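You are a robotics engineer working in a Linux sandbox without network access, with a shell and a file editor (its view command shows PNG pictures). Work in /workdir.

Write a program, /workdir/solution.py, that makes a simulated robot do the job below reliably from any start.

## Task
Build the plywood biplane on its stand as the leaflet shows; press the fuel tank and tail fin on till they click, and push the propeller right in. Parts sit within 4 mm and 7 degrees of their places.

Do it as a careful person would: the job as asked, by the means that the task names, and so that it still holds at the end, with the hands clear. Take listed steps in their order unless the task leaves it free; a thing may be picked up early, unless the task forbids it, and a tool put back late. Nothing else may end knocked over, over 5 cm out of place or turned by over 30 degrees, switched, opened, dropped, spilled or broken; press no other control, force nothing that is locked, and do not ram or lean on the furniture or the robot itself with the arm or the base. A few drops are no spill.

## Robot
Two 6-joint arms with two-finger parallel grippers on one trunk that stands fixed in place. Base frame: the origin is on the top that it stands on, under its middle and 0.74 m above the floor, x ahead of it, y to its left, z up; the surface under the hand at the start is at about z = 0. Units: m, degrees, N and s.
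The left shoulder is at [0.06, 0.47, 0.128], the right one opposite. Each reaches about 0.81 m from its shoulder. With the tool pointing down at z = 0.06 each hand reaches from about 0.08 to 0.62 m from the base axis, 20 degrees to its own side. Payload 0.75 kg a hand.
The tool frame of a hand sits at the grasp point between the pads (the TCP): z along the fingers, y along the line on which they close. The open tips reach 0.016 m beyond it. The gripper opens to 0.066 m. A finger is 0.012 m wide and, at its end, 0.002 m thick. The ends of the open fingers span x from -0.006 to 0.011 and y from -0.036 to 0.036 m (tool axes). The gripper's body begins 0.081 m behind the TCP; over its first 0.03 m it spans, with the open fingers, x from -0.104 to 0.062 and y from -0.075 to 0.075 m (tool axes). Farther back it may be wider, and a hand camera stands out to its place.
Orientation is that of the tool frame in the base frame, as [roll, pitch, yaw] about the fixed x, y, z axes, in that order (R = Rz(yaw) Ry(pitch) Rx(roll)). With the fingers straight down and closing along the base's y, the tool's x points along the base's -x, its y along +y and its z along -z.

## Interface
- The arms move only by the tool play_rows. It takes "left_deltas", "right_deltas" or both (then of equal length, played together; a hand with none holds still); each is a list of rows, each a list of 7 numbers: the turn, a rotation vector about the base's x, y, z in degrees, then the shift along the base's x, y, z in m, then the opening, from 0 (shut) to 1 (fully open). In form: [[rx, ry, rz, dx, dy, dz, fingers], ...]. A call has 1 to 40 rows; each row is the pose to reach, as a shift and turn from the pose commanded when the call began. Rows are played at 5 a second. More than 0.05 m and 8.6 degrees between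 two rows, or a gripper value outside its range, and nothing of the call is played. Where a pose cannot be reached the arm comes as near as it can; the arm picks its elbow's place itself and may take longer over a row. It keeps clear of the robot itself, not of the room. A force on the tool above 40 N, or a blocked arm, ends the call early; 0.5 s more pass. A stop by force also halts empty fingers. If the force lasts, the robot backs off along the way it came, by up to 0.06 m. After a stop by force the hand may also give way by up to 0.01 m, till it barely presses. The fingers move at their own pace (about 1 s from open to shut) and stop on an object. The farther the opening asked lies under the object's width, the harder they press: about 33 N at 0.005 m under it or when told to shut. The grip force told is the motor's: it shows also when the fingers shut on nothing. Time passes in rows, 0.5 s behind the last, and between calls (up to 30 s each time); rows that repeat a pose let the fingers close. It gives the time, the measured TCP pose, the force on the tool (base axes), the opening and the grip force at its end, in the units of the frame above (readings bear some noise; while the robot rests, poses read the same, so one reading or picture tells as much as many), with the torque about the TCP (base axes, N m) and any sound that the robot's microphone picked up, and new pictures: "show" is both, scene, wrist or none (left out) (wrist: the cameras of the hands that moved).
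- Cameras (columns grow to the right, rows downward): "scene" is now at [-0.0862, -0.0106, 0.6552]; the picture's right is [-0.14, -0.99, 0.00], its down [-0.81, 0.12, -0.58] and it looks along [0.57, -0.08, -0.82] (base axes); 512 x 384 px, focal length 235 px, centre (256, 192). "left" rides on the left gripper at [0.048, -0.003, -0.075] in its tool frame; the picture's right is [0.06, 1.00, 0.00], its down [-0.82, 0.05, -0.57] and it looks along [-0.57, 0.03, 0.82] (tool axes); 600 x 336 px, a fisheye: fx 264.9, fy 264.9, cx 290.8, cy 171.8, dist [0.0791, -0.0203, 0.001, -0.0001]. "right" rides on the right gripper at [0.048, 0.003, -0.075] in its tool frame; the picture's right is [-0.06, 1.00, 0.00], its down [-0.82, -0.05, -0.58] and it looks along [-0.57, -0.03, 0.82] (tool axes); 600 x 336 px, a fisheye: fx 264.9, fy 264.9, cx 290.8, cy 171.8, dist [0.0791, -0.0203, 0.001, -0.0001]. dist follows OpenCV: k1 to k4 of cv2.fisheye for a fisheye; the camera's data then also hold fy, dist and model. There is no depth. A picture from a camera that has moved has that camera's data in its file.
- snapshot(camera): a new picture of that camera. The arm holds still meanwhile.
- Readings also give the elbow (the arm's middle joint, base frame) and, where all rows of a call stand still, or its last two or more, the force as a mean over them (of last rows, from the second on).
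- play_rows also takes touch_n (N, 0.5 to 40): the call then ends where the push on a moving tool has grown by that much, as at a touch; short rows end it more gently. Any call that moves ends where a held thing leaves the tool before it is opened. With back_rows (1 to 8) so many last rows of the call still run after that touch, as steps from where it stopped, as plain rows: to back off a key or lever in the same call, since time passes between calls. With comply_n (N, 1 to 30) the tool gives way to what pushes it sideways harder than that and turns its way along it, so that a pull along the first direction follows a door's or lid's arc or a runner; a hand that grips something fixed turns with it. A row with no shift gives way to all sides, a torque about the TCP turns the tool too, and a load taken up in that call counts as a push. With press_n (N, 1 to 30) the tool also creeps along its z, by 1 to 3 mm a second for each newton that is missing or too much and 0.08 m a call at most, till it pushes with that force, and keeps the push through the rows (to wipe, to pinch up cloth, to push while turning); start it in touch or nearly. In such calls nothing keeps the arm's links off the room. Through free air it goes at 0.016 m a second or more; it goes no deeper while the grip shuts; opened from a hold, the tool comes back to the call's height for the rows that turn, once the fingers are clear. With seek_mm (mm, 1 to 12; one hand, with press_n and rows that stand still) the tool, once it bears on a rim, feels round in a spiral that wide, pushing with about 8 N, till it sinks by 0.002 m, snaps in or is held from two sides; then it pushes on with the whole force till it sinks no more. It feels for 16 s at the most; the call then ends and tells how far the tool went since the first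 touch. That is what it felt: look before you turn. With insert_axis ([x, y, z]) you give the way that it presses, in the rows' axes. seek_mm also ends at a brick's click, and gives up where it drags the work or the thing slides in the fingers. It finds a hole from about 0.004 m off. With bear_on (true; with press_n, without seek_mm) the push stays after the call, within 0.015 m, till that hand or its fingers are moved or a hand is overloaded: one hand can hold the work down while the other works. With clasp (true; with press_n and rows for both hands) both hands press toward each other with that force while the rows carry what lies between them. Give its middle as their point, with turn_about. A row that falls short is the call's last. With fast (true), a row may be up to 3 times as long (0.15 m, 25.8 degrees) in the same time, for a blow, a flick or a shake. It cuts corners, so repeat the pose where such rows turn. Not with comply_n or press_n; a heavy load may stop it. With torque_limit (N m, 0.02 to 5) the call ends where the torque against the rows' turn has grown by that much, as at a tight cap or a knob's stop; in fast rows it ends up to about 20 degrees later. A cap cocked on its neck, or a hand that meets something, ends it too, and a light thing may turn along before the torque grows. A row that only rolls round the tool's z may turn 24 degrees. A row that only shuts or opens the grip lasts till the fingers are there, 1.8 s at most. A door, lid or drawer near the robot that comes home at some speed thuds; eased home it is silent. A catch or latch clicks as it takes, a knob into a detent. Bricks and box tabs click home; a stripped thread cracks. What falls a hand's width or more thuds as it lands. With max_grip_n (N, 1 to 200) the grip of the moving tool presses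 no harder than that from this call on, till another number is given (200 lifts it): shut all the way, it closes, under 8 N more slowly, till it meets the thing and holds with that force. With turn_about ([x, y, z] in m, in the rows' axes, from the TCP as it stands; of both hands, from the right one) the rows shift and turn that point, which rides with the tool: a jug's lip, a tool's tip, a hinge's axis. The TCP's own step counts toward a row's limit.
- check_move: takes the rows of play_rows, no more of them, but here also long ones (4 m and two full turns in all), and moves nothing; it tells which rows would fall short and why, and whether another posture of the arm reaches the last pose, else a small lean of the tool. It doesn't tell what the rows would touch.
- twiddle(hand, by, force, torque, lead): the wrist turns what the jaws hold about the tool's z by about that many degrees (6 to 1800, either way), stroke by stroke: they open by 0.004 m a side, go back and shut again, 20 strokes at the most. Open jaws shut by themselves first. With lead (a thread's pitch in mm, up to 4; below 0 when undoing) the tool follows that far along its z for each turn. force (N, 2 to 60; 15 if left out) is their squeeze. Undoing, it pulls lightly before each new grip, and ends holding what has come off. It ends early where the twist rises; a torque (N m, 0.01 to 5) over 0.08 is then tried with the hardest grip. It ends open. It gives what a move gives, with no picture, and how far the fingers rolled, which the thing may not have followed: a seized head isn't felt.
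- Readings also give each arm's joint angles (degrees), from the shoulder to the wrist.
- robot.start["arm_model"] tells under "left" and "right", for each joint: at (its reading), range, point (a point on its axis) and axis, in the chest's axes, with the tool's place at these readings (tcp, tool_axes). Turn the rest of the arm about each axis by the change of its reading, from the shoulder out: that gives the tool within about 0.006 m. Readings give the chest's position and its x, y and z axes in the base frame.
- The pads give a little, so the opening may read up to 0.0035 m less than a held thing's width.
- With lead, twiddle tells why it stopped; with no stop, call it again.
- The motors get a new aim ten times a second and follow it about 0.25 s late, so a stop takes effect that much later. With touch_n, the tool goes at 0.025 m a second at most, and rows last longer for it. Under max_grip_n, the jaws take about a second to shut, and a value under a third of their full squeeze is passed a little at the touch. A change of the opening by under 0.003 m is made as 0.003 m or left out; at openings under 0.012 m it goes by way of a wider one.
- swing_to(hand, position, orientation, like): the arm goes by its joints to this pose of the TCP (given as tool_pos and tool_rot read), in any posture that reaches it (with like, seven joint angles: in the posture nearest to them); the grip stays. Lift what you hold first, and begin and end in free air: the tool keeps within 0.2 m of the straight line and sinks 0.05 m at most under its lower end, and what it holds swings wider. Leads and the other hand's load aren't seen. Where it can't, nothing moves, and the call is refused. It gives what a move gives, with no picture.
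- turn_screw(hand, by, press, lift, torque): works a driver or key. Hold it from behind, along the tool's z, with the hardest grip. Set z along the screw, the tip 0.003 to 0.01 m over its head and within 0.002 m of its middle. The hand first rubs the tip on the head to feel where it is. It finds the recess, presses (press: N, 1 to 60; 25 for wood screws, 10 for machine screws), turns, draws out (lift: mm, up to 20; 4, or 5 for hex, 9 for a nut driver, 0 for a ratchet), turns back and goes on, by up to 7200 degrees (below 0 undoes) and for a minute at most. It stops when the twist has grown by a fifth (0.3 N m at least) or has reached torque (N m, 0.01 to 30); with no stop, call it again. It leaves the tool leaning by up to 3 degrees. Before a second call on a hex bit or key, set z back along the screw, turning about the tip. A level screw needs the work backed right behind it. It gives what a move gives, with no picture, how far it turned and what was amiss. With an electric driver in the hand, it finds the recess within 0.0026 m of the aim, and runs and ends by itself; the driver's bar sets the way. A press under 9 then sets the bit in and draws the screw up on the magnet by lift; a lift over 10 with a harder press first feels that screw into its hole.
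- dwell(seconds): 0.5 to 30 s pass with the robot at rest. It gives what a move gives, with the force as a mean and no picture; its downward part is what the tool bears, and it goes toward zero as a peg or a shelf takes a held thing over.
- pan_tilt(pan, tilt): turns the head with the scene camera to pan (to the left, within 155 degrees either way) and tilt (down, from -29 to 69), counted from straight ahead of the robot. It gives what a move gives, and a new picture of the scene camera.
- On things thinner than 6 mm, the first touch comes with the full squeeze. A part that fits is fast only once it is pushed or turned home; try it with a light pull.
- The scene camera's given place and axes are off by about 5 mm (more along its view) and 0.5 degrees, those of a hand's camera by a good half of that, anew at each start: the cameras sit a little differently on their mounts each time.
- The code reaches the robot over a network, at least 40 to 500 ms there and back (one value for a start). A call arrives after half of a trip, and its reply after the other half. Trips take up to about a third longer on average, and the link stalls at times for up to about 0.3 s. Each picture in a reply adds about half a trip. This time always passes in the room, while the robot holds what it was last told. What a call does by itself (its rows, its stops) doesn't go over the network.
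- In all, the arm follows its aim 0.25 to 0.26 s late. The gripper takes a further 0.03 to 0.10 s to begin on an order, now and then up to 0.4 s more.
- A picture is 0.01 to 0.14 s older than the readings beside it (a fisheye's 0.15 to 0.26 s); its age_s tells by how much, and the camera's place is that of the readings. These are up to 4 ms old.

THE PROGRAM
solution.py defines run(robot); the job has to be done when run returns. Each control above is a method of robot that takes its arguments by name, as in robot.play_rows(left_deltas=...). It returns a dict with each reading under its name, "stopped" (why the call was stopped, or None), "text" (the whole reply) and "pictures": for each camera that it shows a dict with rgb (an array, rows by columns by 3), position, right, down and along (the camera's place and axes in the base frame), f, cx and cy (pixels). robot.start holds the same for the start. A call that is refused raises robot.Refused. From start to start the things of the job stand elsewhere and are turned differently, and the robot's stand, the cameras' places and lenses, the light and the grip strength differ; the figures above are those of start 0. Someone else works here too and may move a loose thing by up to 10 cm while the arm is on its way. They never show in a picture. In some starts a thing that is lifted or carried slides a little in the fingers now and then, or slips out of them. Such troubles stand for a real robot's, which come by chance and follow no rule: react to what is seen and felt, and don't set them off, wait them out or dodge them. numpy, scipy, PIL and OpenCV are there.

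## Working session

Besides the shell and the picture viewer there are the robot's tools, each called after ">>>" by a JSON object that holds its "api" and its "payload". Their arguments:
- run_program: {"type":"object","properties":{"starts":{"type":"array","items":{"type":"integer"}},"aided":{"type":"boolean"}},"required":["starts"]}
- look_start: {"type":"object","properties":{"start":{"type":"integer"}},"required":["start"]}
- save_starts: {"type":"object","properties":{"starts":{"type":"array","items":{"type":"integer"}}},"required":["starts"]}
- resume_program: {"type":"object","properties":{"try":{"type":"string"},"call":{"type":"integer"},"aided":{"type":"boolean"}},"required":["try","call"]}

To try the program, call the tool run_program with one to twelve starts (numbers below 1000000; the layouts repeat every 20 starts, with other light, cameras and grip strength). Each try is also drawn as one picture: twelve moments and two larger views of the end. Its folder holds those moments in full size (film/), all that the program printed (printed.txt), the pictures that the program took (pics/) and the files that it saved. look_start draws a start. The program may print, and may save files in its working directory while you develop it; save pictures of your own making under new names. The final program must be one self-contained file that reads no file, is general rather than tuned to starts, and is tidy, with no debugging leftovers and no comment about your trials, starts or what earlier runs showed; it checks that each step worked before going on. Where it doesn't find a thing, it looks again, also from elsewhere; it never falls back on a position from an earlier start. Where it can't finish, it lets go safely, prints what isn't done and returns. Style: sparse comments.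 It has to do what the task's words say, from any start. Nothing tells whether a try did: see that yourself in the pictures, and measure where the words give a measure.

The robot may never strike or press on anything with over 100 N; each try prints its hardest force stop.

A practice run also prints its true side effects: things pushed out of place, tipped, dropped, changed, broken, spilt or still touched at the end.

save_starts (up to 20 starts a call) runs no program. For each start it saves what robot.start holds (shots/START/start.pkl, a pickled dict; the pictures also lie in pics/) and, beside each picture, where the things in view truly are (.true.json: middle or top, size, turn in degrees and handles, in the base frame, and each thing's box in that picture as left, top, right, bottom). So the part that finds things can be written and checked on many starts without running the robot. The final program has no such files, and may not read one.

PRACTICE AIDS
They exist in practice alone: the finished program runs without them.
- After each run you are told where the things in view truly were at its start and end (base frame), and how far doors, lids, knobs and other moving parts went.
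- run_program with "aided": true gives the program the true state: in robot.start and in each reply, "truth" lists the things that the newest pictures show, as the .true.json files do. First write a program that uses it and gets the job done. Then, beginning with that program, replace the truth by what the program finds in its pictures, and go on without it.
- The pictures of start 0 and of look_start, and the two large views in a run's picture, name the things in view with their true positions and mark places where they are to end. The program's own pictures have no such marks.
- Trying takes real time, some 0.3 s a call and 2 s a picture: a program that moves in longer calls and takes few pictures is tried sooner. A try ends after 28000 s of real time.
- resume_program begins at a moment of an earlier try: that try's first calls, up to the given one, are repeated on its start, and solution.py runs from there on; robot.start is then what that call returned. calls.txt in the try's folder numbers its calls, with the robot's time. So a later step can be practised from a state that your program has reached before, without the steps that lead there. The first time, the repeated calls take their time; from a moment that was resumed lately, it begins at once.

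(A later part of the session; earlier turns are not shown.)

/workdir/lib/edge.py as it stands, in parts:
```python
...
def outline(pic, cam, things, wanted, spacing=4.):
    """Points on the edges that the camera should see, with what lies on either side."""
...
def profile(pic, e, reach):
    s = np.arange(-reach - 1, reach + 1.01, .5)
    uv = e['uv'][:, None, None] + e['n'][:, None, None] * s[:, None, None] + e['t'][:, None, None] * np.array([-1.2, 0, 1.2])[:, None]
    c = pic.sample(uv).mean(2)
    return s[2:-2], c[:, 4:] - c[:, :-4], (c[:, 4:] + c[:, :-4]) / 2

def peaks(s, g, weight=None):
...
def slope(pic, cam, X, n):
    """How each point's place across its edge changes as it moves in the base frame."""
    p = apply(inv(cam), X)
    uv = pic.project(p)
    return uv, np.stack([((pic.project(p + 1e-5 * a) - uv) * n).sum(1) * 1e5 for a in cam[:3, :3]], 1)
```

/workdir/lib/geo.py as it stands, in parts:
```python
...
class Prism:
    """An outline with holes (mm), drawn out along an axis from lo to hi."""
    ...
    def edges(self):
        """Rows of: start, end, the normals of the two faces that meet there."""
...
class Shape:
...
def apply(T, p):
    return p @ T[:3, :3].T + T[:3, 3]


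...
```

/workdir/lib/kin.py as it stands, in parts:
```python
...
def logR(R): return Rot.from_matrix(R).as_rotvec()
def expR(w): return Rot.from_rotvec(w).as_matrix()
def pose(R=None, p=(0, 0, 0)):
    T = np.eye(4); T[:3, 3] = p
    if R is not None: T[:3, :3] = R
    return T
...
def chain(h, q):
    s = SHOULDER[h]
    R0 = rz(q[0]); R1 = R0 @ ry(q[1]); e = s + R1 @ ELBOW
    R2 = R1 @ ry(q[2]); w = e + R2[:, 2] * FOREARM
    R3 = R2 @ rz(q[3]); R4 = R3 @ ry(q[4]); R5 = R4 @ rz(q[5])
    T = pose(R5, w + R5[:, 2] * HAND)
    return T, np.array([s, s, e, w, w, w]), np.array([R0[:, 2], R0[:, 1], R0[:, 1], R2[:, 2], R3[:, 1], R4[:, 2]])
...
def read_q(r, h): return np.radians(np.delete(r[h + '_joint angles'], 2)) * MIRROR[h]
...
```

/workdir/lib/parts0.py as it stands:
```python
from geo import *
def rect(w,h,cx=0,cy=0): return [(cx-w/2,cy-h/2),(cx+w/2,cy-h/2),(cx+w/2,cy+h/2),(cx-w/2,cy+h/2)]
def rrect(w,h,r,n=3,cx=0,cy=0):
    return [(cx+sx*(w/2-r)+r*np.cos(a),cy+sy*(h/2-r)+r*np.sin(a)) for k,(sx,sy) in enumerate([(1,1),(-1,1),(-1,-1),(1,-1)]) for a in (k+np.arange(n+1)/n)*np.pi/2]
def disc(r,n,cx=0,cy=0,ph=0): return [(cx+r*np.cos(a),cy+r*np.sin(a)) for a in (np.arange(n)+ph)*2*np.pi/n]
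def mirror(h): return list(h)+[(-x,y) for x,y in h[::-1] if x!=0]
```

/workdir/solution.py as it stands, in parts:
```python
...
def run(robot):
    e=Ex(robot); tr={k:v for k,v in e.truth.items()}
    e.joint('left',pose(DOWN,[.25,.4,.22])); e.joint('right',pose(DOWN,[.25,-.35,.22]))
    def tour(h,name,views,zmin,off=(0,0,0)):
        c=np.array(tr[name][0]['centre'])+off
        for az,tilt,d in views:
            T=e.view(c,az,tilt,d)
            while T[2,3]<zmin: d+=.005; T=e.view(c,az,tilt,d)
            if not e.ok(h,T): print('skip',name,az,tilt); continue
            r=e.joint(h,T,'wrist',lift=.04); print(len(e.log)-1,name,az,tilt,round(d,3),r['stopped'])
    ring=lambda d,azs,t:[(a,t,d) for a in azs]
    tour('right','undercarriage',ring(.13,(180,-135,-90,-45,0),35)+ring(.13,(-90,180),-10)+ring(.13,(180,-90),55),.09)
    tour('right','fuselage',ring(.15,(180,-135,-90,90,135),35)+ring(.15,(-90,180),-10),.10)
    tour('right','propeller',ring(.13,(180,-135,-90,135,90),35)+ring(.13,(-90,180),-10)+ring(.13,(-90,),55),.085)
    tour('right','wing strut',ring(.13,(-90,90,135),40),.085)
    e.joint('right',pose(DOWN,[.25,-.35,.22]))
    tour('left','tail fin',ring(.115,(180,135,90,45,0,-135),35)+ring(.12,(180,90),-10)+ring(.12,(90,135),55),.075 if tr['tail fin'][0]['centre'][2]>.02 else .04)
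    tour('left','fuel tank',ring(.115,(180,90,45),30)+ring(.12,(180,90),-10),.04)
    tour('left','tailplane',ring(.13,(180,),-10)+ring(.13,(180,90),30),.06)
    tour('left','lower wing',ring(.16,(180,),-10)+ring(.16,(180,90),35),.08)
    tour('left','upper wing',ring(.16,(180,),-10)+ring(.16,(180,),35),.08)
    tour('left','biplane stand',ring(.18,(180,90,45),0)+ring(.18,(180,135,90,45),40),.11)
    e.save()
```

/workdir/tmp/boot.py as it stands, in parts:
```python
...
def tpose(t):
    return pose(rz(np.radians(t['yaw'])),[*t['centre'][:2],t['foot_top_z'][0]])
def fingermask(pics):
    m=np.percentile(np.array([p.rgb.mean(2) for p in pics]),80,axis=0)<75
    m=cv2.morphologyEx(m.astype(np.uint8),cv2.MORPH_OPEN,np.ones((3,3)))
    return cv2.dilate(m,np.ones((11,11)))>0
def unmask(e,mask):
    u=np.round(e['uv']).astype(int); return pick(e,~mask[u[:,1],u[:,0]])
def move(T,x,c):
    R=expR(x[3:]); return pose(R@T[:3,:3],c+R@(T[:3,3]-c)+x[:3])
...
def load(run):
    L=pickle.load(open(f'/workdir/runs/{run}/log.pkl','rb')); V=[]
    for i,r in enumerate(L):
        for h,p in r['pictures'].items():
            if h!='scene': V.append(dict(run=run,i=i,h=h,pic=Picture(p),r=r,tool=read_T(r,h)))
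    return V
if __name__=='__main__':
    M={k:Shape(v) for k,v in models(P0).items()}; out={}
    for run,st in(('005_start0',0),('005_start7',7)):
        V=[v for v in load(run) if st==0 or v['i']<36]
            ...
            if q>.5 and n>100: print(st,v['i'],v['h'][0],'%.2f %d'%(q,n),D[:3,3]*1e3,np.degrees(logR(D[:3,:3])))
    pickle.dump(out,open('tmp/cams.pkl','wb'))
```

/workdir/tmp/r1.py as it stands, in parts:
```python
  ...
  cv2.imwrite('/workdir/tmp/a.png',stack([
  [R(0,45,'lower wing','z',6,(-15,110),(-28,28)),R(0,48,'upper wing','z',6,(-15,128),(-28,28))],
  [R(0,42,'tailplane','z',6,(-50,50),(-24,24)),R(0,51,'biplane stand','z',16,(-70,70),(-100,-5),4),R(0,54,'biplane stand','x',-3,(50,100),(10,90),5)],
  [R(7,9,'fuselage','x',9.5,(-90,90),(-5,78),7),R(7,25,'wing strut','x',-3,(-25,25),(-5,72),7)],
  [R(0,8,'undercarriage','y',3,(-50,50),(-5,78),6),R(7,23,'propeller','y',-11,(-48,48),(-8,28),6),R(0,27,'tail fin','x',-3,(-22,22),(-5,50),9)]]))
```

View /workdir/tmp/a.png

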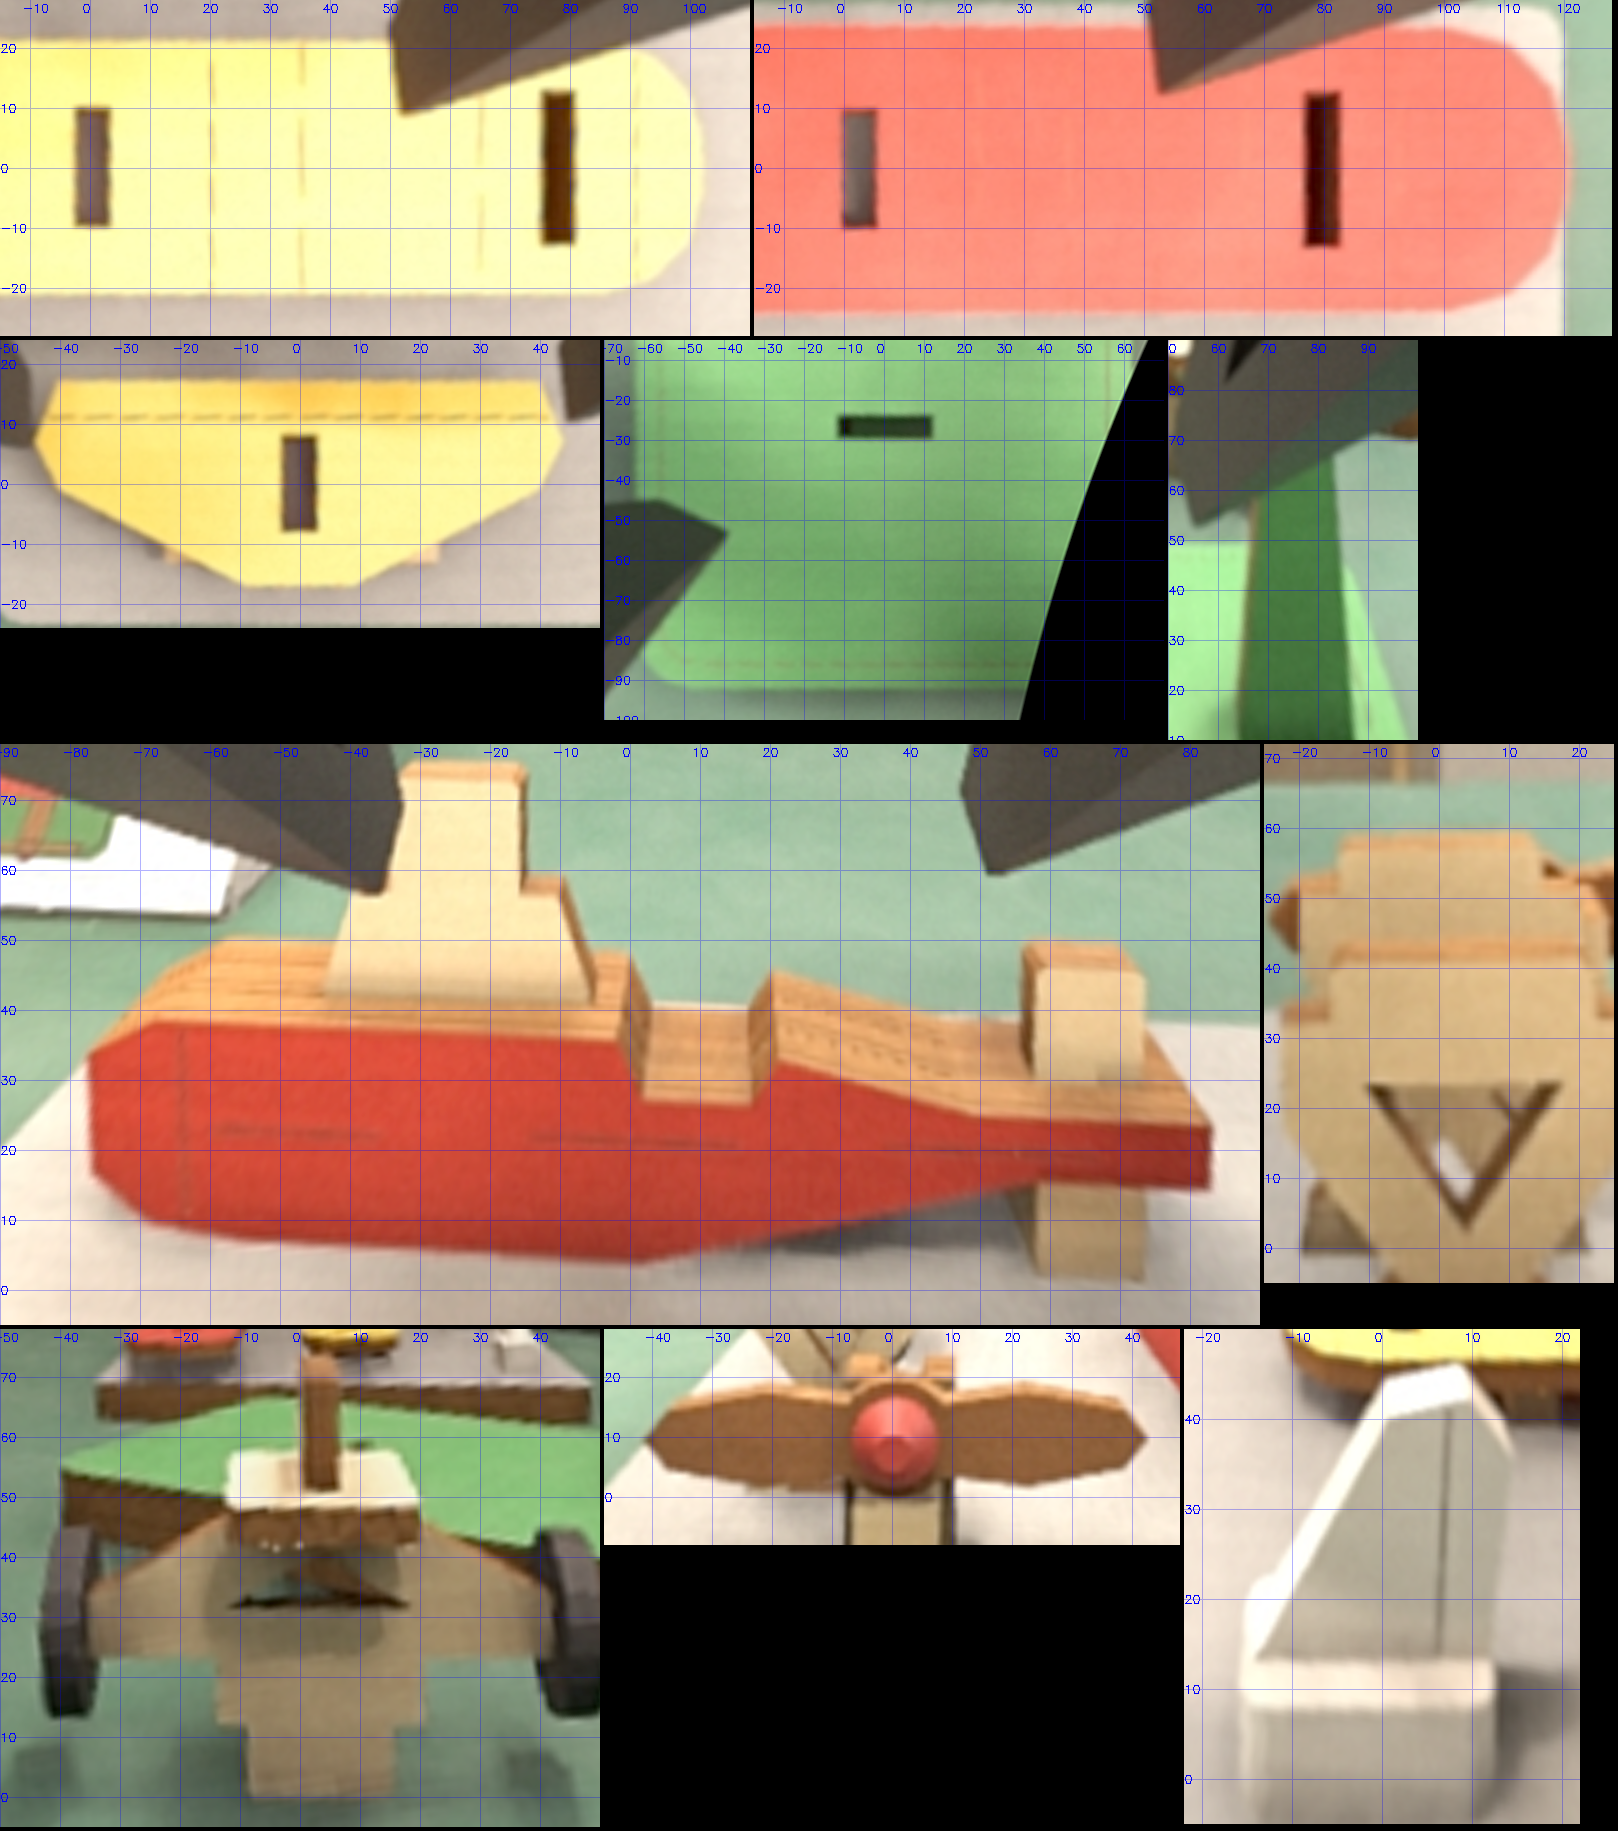

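```bash
cd /workdir; cat > tmp/models.py <<'E'
import sys; sys.path.insert(0,'/workdir/lib')
from parts0 import *
import json, os
P0=dict(
 st_h=16,st_r=12,st_sy=-26.5,st_sl=23,st_sw=6.4,st_py0=64,st_py1=88,st_py2=70,st_py3=82,st_t=6,st_top=82,st_w=124,st_l=184,
 wb_h=16,wb_r=8,fb_h=16,fb_r=8,
 lw_r=18,lw_cl=20,lw_cw=6.4,lw_cy=0,lw_sx=78,lw_sl=26,lw_sw=6.4,lw_sy=0,lw_c=42,lw_s=204,
 uw_r=20,uw_cl=20,uw_cw=6.4,uw_cy=0,uw_sx=78,uw_sl=26,uw_sw=6.4,uw_sy=0,uw_c=48,uw_s=240,
 tp_x0=9,tp_x1=40,tp_y1=-1,tp_y2=7,tp_x3=40,tp_sl=16,tp_sw=6.4,tp_sy=0,
 uc_t=6,uc_bw=23,uc_bh=12,uc_sw=34,uc_z1=23,uc_z2=35,uc_x2=37,uc_x3=12,uc_pz0=47,uc_pz1=53,uc_pw=30,uc_pl=36,uc_pr=4,uc_tl=19,uc_tt=6,uc_top=71,uc_ch=1.2,uc_wz=29,uc_wr=15,uc_w0=37,uc_w1=44,uc_hr=5,uc_hz=32,uc_hx=15,uc_hz2=43,
 f_t=18.6,f_y0=-83.5,f_z0=27,f_y1=-74,f_z1=32,f_y2=-4.7,f_y3=-1,f_z3=24,f_y4=14.6,f_y5=18.8,f_z5=31.2,f_y6=49,f_z6=24,f_y7=83.5,f_z8=15,f_y9=57.4,f_y10=-1,f_y11=-62,f_y12=-74,f_z12=2.2,f_z13=9.6,
 f_pt=6,f_p0=-48,f_p1=-42,f_pz=52,f_p2=-37,f_p3=-18.5,f_top=70,f_p4=-13,f_p5=-8,f_t0=56,f_t1=72,f_tz=42,f_ch=1.2,
 s_t=6,s_tw=12.5,s_top=64,s_sh=58,s_w=18,s_z1=49,s_wx=5.5,s_wz=31,s_fx=18,s_fz=12,s_hx=10.5,s_hz=50,s_hz2=36,s_lx=10.5,s_lz=26,
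 p_y0=-11.5,p_y1=-5.5,p_hr=10,p_x1=22,p_z1=8,p_z0=5.5,p_x2=38,p_z2=5,p_x3=42,p_sr=2.5,p_se=17.5,p_nr=7,p_ne=-14,
 n_w=16,n_y0=-15.5,n_y1=12.5,n_h=13,n_r=3,n_t=6,n_a=-14,n_b=0.5,n_bz=41,n_c=9.5,n_cz=43,n_d=15.5,n_dz=35,n_e=12.5,n_sl=16,n_sw=6,n_sy=-1.5,
 k_w=20,k_l=36,k_h=13,k_r=6,k_sl=20,k_sw=6.4,k_sy=0,
)
if os.path.exists('/workdir/tmp/P.json'): P0.update({k:v for k,v in json.load(open('/workdir/tmp/P.json')).items() if k in P0})
def models(P):
    g=type('P',(),P); M={}
    M['biplane stand']=[Prism('z',0,g.st_h,[rrect(g.st_w,g.st_l,g.st_r),rect(g.st_sl,g.st_sw,0,g.st_sy)],'green'),
        Prism('x',-g.st_t/2,g.st_t/2,[[(g.st_py0,g.st_h),(g.st_py1,g.st_h),(g.st_py3,g.st_top),(g.st_py2,g.st_top)]],'green')]
    M['wing parts board']=[Prism('z',0,g.wb_h,[rrect(260,200,g.wb_r)],'grey')]
    M['fuselage parts board']=[Prism('z',0,g.fb_h,[rrect(250,190,g.fb_r)],'grey')]
    M['lower wing']=[Prism('z',0,6,[rrect(g.lw_s,g.lw_c,g.lw_r),rect(g.lw_cw,g.lw_cl,0,g.lw_cy),rect(g.lw_sw,g.lw_sl,g.lw_sx,g.lw_sy),rect(g.lw_sw,g.lw_sl,-g.lw_sx,g.lw_sy)],'yellow')]
    M['upper wing']=[Prism('z',0,6,[rrect(g.uw_s,g.uw_c,g.uw_r),rect(g.uw_cw,g.uw_cl,0,g.uw_cy),rect(g.uw_sw,g.uw_sl,g.uw_sx,g.uw_sy),rect(g.uw_sw,g.uw_sl,-g.uw_sx,g.uw_sy)],'red')]
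    M['tailplane']=[Prism('z',0,6,[mirror([(g.tp_x0,-17),(g.tp_x1,g.tp_y1),(44,g.tp_y2),(g.tp_x3,17)]),rect(g.tp_sw,g.tp_sl,0,g.tp_sy)],'yellow')]
    def tab(a,b,z,c): return [(a,z-c),(a+c,z),(b-c,z),(b,z-c)]
    M['undercarriage']=[Prism('y',-g.uc_t/2,g.uc_t/2,[mirror([(g.uc_bw/2,0),(g.uc_bw/2,g.uc_bh),(g.uc_sw/2,g.uc_bh),(g.uc_sw/2,g.uc_z1),(g.uc_w0,g.uc_z1),(g.uc_w0,g.uc_z2),(g.uc_x3,g.uc_pz0)]),[(-g.uc_hx,g.uc_hz),(g.uc_hx,g.uc_hz),(0,g.uc_hz2)]],'ply'),
        Prism('z',g.uc_pz0,g.uc_pz1,[rrect(g.uc_pw,g.uc_pl,g.uc_pr)],'ply'),
        Prism('x',-g.uc_tt/2,g.uc_tt/2,[[(-g.uc_tl/2,g.uc_pz1)]+tab(-g.uc_tl/2,g.uc_tl/2,g.uc_top,g.uc_ch)+[(g.uc_tl/2,g.uc_pz1)]],'ply'),
        Prism('x',g.uc_w0,g.uc_w1,[disc(g.uc_wr,20,0,g.uc_wz)],'tyre','tyre'),Prism('x',-g.uc_w1,-g.uc_w0,[disc(g.uc_wr,20,0,g.uc_wz)],'tyre','tyre'),
        Prism('x',g.uc_w1,46,[disc(g.uc_hr,12,0,g.uc_wz)],'red',quiet=True),Prism('x',-46,-g.uc_w1,[disc(g.uc_hr,12,0,g.uc_wz)],'red',quiet=True)]
    M['fuselage']=[Prism('x',-g.f_t/2,g.f_t/2,[[(g.f_y0,g.f_z0),(g.f_y1,g.f_z1),(g.f_y2,g.f_z1),(g.f_y3,g.f_z3),(g.f_y4,g.f_z3),(g.f_y5,g.f_z5),(g.f_y6,g.f_z6),(g.f_y7,g.f_z6),(g.f_y7,g.f_z8),(g.f_y9,g.f_z8),(g.f_y10,0),(g.f_y11,0),(g.f_y12,g.f_z12),(g.f_y0,g.f_z13)]],'red'),
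        Prism('x',-g.f_pt/2,g.f_pt/2,[[(g.f_p0,g.f_z1),(g.f_p1,g.f_pz),(g.f_p2,g.f_pz)]+tab(g.f_p2,g.f_p3,g.f_top,g.f_ch)+[(g.f_p3,g.f_pz),(g.f_p4,g.f_pz),(g.f_p5,g.f_z1)]],'ply'),
        Prism('x',-g.f_pt/2,g.f_pt/2,[[(g.f_t0,g.f_z6)]+tab(g.f_t0,g.f_t1,g.f_tz,g.f_ch)+[(g.f_t1,g.f_z6)]],'ply')]
    M['wing strut']=[Prism('x',-g.s_t/2,g.s_t/2,[mirror([(12.5,0),(12.5,6),(g.s_fx,6),(g.s_fx,g.s_fz),(g.s_wx,g.s_wz),(g.s_w,g.s_z1),(g.s_w,g.s_sh),(g.s_tw,g.s_sh),(g.s_tw,g.s_top-1),(g.s_tw-1,g.s_top)]),
        [(-g.s_hx,g.s_hz),(g.s_hx,g.s_hz),(0,g.s_hz2)],[(-g.s_lx,g.s_fz),(g.s_lx,g.s_fz),(0,g.s_lz)]],'ply')]
    half=[(g.p_hr*np.sin(a),-g.p_hr*np.cos(a)) for a in np.radians([0,30])]+[(8.3,-g.p_z0),(g.p_x1,-g.p_z1),(g.p_x2,-g.p_z2)]
    half=half+[(g.p_x3,0)]+[(x,-z) for x,z in half[::-1]]
    M['propeller']=[Prism('y',g.p_y0,g.p_y1,[[(x,z+10) for x,z in mirror(half)]],'edge'),
        Prism('y',g.p_y1,g.p_se,[disc(g.p_sr,12,0,10)],'brass','brass'),Prism('y',g.p_ne,g.p_y0,[disc(g.p_nr,12,0,10)],'red','red',quiet=True),Prism('y',-17.5,g.p_ne,[disc(5,12,0,10)],'red','red',quiet=True)]
    M['tail fin']=[Prism('z',0,g.n_h,[rrect(g.n_w,g.n_y1-g.n_y0,g.n_r,2,0,(g.n_y0+g.n_y1)/2),rect(g.n_sw,g.n_sl,0,g.n_sy)],'white','white'),
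        Prism('x',-g.n_t/2,g.n_t/2,[[(g.n_a,g.n_h),(g.n_b,g.n_bz),(g.n_c,g.n_cz),(g.n_d,g.n_dz),(g.n_e,g.n_h)]],'white','white')]
    M['fuel tank']=[Prism('z',0,g.k_h,[rrect(g.k_w,g.k_l,g.k_r),rect(g.k_sw,g.k_sl,0,g.k_sy)],'blue','blue')]
    return M
E
cat > tmp/ba.py <<'E'
from boot import *
import scipy.sparse as sp, scipy.sparse.linalg as sl
GRAV=lambda h,q:(lambda T,p,a:np.array([np.cross(c-p[j],[0,0,-9.81*m])@a[j] for j in range(6) for m,c in [(1,T[:3,3])]]))(*chain(h,q))
def torques(h,q):
    T,p,a=chain(h,q); hand=p[3]+T[:3,2]*.09-T[:3,0]*.01
    links=[(1,.9,(p[1]+p[2])/2+.25*(p[2]-p[1])),(2,.7,p[2]+(p[3]-p[2])*.6),(5,.8,hand)]
    return np.array([sum(np.cross(c-p[j],[0,0,-9.81*m])@a[j] for k,m,c in links if k>=j) for j in range(6)])
NK=6+6+6
def kincam(v,x):
    q=v['q']+x[:6]+x[6:12]*v['tau']
    return fk(v['h'],q)@v['mount']@pose(expR(x[15:18]),x[12:15])
KS=np.r_[np.radians([1,1,1,1,1,4]),np.radians([.01,.3,.3,1,1,.01]),[.003]*3,np.radians([.4]*3)]
def twist(A,B,c):
    R=A[:3,:3]@B[:3,:3].T; return np.r_[A[:3,3]-c-R@(B[:3,3]-c),logR(R)]
def ba(V,OBJ,K,P,free,reaches,vs=(.002,.5),verbose=True):
    names=[k for k in P if free(k)]
    for reach in reaches:
        M={k:Shape(v) for k,v in models(P).items()}; dL={}
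        for k in names:
            for m,pr in models({**P,k:P[k]+.01}).items():
                if k.split('_')[0]==PRE.get(m):
                    d=(np.vstack([p.edges() for p in pr if not p.quiet])[:,:2]-M[m].lines[:,:2])*100
                    s=M[m]; dL.setdefault(m,[]).append((names.index(k),d[s.line,0]*(1-s.u[:,None])+d[s.line,1]*s.u[:,None]))
        ko={k:len(names)+NK*i for i,k in enumerate(K)}; n=len(names)+NK*len(K)
        for o in OBJ: o['ix']=n; n+=6
        for v in V: v['ix']=n; n+=6
        H=np.zeros((n,n)); b=np.zeros(n); data=[]
        def add(ix,A,r,w):
            H[np.ix_(ix,ix)]+=(A.T*w)@A; b[ix]+=(A.T*w)@r
        for i,k in enumerate(names): add([i],np.ones((1,1)),np.array([P0[k]-P[k]]),np.array([1/2.**2]))
        for k in K: add(np.arange(NK)+ko[k],np.eye(NK),-K[k],1/KS**2)
        for o in OBJ: add(np.arange(6)+o['ix'],np.eye(6),twist(o['T0'],o['T'],o['T'][:3,3]),1/o['sig']**2)
        for v in V:
            pic,cam=v['pic'],v['cam']; cc=cam[:3,3]+cam[:3,2]*.09; x=K[v['run'],v['h']]; c0=kincam(v,x)
            Jk=np.array([twist(kincam(v,x+1e-5*e),c0,cc)*1e5 for e in np.eye(NK)]).T
            v['res']=twist(c0,cam,cc)
            add(np.r_[np.arange(6)+v['ix'],np.arange(NK)+ko[v['run'],v['h']]],np.c_[np.eye(6),-Jk],v['res'],1/np.r_[[vs[0]]*3,np.radians([vs[1]]*3)]**2)
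            ob=[o for o in OBJ if o['run']==v['run'] and o['when'](v['i'])]; things=[(M[o['name']],o['T']) for o in ob]
            e=unmask(outline(pic,cam,things,range(len(things))),v['mask'])
            if len(e['uv'])<10: v['q_']=0; continue
            s,g,c=profile(pic,e,reach); m=np.linalg.norm(g,axis=2)
            off,st=peaks(s,m,m/(c.mean(2)+30)*np.exp(-.5*(s/reach)**2)); v['q_']=np.mean((abs(off)<1)&(st>8))
            for i in np.unique(e['who']):
                o=ob[i]; k=(e['who']==i)&(st>7)
                if not k.any(): continue
                X=apply(o['T'],e['p'][k]); uv,J=slope(pic,cam,X,e['n'][k]); dl=dL.get(o['name'],[])
                A=np.c_[-J,-np.cross(X-cc,J),J,np.cross(X-o['T'][:3,3],J),np.array([((J@o['T'][:3,:3])*d[e['k'][k]]).sum(1) for _,d in dl]).reshape(len(dl),k.sum()).T]
                data.append((np.r_[np.arange(6)+v['ix'],np.arange(6)+o['ix'],[j for j,_ in dl]].astype(int),A,off[k],np.where(e['clean'][k],1,.15)*np.minimum(1,st[k]/25)))
        H0,b0=H.copy(),b.copy(); x=np.zeros(n)
        for it in range(4):
            H[:],b[:]=H0,b0
            for ix,A,off,w in data:
                r=off-A@x[ix]; add(ix,A,off,w/(1+(r/(reach/4))**2)**(1 if it<1 else 2)/max(1,reach/2.5)**2)
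            x=np.linalg.solve(H,b)
        for i,k in enumerate(names): P[k]+=x[i]
        for k in K: K[k]=K[k]+x[ko[k]:ko[k]+NK]
        for o in OBJ: o['T']=move(o['T'],x[o['ix']:o['ix']+6],o['T'][:3,3])
        for v in V: v['cam']=move(v['cam'],x[v['ix']:v['ix']+6],v['cam'][:3,3]+v['cam'][:3,2]*.09)
        if verbose: print(reach,'inl %.3f'%np.mean([v['q_'] for v in V]),'view res rms',np.sqrt(np.mean([v['res']**2 for v in V],0))*np.r_[[1e3]*3,[57.3]*3],flush=True)
    C=np.sqrt(np.diag(np.linalg.inv(H)))
    return {k:C[i] for i,k in enumerate(names)}
PRE={'biplane stand':'st','wing parts board':'wb','fuselage parts board':'fb','lower wing':'lw','upper wing':'uw','tailplane':'tp','undercarriage':'uc','fuselage':'f','wing strut':'s','propeller':'p','tail fin':'n','fuel tank':'k'}
def prep(V):
    mask={h:fingermask([v['pic'] for v in V if v['h']==h]) for h in set(v['h'] for v in V)}
    for h in mask:
        Ms=[inv(v['tool'])@v['pic'].T for v in V if v['h']==h]
        mount=pose(Rot.from_matrix([m[:3,:3] for m in Ms]).mean().as_matrix(),np.mean([m[:3,3] for m in Ms],0))
        for v in V:
            if v['h']==h: v['mask']=mask[h]; v['mount']=mount; v['q']=ik(h,v['pic'].T@inv(mount),read_q(v['r'],h)); v['tau']=torques(h,v['q'])
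if __name__=='__main__':
    from scipy.optimize import least_squares
    C=pickle.load(open('cams.pkl','rb')); V=[];OBJ=[];K={}
    for run,st in(('005_start0',0),('005_start7',7)):
        W=[v for v in load(run) if (st==0 or v['i']<36) and not v['r']['stopped']]; prep(W); V+=W
        for h in('left','right'):
            G=[v for v in W if v['h']==h and C[run,v['i']][1]>.6 and C[run,v['i']][2]>120]
            f=lambda x:np.r_[x/KS*.5,np.concatenate([twist(kincam(v,x),C[run,v['i']][0],v['tool'][:3,3])/np.r_[[.003]*3,[.012]*3] for v in G])]
            K[run,h]=least_squares(f,np.zeros(NK),loss='soft_l1',x_scale=KS).x
        for t in json.load(open(f'/workdir/shots/{st}/pics/000_scene.true.json'))['things']:
            if t['name'] not in PRE: continue
            o=dict(run=run,name=t['name'],T0=tpose(t),sig=np.r_[.0004,.0004,.0003,.004,.004,.006],when=lambda i:True)
            if t['name']=='tail fin' and st==7: continue
            if t['name']=='fuel tank' and st==0:
                o['when']=lambda i:i<33
                OBJ.append(dict(o,T=tpose(dict(t,centre=[.137,.287],yaw=86)),T0=tpose(dict(t,centre=[.137,.287],yaw=86)),when=lambda i:i>40))
            o['T']=o['T0'].copy(); OBJ.append(o)
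    for v in V: v['cam']=kincam(v,K[v['run'],v['h']])
    P=dict(P0)
    ba(V,OBJ,K,P,lambda k:False,[10,8,6,5])
    sd=ba(V,OBJ,K,P,lambda k:True,[6,5,4,4,3,3,2.5,2.5])
    print(' '.join('%s=%.2f%s'%(k,P[k],'' if sd[k]<.15 else '?') for k in P))
    for k in K: print(k,np.degrees(K[k][:12]),K[k][12:15]*1e3,np.degrees(K[k][15:]))
    for o in OBJ: o['when']=[i for i in range(100) if o['when'](i)]
    json.dump(P,open('P1.json','w')); pickle.dump((V,OBJ,K),open('ba1.pkl','wb'))
E
cd tmp; export OMP_NUM_THREADS=1; time python3 ba.py
```

```text
10 inl 0.287 view res rms [0. 0. 0. 0. 0. 0.]
8 inl 0.586 view res rms [0.7  0.65 0.66 0.17 0.17 0.16]
6 inl 0.650 view res rms [0.79 0.74 0.76 0.19 0.18 0.17]
5 inl 0.678 view res rms [0.84 0.76 0.76 0.19 0.18 0.18]
6 inl 0.664 view res rms [0.86 0.76 0.76 0.19 0.18 0.18]
5 inl 0.817 view res rms [0.79 0.7  0.5  0.14 0.14 0.15]
4 inl 0.856 view res rms [0.77 0.65 0.53 0.14 0.15 0.14]
4 inl 0.860 view res rms [0.77 0.66 0.53 0.14 0.15 0.13]
3 inl 0.884 view res rms [0.78 0.66 0.54 0.14 0.15 0.14]
3 inl 0.886 view res rms [0.78 0.67 0.55 0.14 0.15 0.14]
2.5 inl 0.892 view res rms [0.78 0.67 0.55 0.14 0.15 0.14]
2.5 inl 0.894 view res rms [0.78 0.68 0.55 0.14 0.16 0.14]
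st_h=18.15 st_r=14.44? st_sy=-26.03 st_sl=23.88? st_sw=5.73? st_py0=60.24? st_py1=81.99? st_py2=65.12? st_py3=77.10? st_t=11.81 st_top=80.38? st_w=124.46 st_l=184.41? wb_h=15.54 wb_r=6.65? fb_h=15.65 fb_r=6.42? lw_r=17.27? lw_cl=19.73? lw_cw=5.84? lw_cy=-0.01? lw_sx=77.95 lw_sl=25.59? lw_sw=5.72 lw_sy=0.03 lw_c=42.29 lw_s=204.16? uw_r=20.78? uw_cl=19.61? uw_cw=5.84? uw_cy=0.02? uw_sx=78.01 uw_sl=25.98? uw_sw=6.22 uw_sy=0.03? uw_c=48.05 uw_s=240.74? tp_x0=9.37? tp_x1=40.20? tp_y1=-1.09? tp_y2=7.19? tp_x3=40.10? tp_sl=16.03? tp_sw=5.78? tp_sy=-0.08? uc_t=6.03 uc_bw=24.07? uc_bh=11.63? uc_sw=34.05? uc_z1=22.52? uc_z2=32.59? uc_x2=37.00? uc_x3=13.42? uc_pz0=45.73? uc_pz1=51.49? uc_pw=30.27 uc_pl=36.29 uc_pr=3.37? uc_tl=20.01 uc_tt=5.88 uc_top=70.56? uc_ch=1.25 uc_wz=27.60? uc_wr=14.87 uc_w0=37.96 uc_w1=43.97 uc_hr=5.00? uc_hz=30.68? uc_hx=15.36? uc_hz2=39.96? f_t=18.50 f_y0=-83.66? f_z0=28.62? f_y1=-72.76? f_z1=34.54 f_y2=-2.83? f_y3=1.08? f_z3=25.58 f_y4=17.11? f_y5=21.07? f_z5=32.60 f_y6=49.26? f_z6=25.59 f_y7=83.02? f_z8=15.84 f_y9=58.06? f_y10=1.62? f_y11=-61.59? f_y12=-74.80? f_z12=1.96? f_z13=9.72? f_pt=5.96 f_p0=-50.48? f_p1=-44.91? f_pz=51.73 f_p2=-38.91? f_p3=-18.84? f_top=69.84 f_p4=-12.83? f_p5=-7.17? f_t0=60.04? f_t1=76.07? f_tz=43.59 f_ch=1.25 s_t=5.94 s_tw=12.94 s_top=63.43? s_sh=57.45? s_w=17.98 s_z1=47.18? s_wx=6.03 s_wz=31.53? s_fx=20.45 s_fz=12.31? s_hx=9.90 s_hz=51.37? s_hz2=36.59? s_lx=9.45? s_lz=26.55? p_y0=-11.52? p_y1=-5.46? p_hr=9.97 p_x1=22.05? p_z1=7.89 p_z0=6.07 p_x2=37.84? p_z2=4.91 p_x3=41.91 p_sr=2.96 p_se=16.41? p_nr=7.00? p_ne=-14.00? n_w=16.27 n_y0=-15.25? n_y1=12.97? n_h=12.88 n_r=3.22? n_t=6.27 n_a=-13.97? n_b=1.83? n_bz=40.94? n_c=11.00? n_cz=42.84? n_d=15.93? n_dz=35.79? n_e=12.75? n_sl=16.00? n_sw=6.26? n_sy=-1.50? k_w=20.28? k_l=36.24?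 k_h=12.72? k_r=6.58? k_sl=19.82? k_sw=5.90? k_sy=0.03?
('005_start0', 'left') [ 0.79  0.1  -0.14 -1.12  0.8  -1.92  0.   -0.05  0.    0.25 -0.28  0.  ] [-1.28  2.67  1.19] [ 0.27 -0.19 -0.14]
('005_start0', 'right') [-0.46  0.13  0.09  0.53  0.72  4.54  0.   -0.01 -0.06 -0.33 -0.08  0.  ] [0.62 1.78 7.23] [-0.12  0.07  0.09]
('005_start7', 'left') [-0.08 -0.32 -0.05 -1.06 -0.29 -3.11 -0.    0.02 -0.03  0.43 -0.11 -0.  ] [-0.59  0.31 -2.54] [-0.04 -0.09 -0.09]
('005_start7', 'right') [-0.62 -0.02  0.16  0.98  0.5  -2.84 -0.    0.   -0.05 -0.01  0.06 -0.  ] [ 0.1  -0.75 -1.08] [0.13 0.56 0.36]
real	0m22.143s
user	0m21.239s
sys	0m0.795s
```

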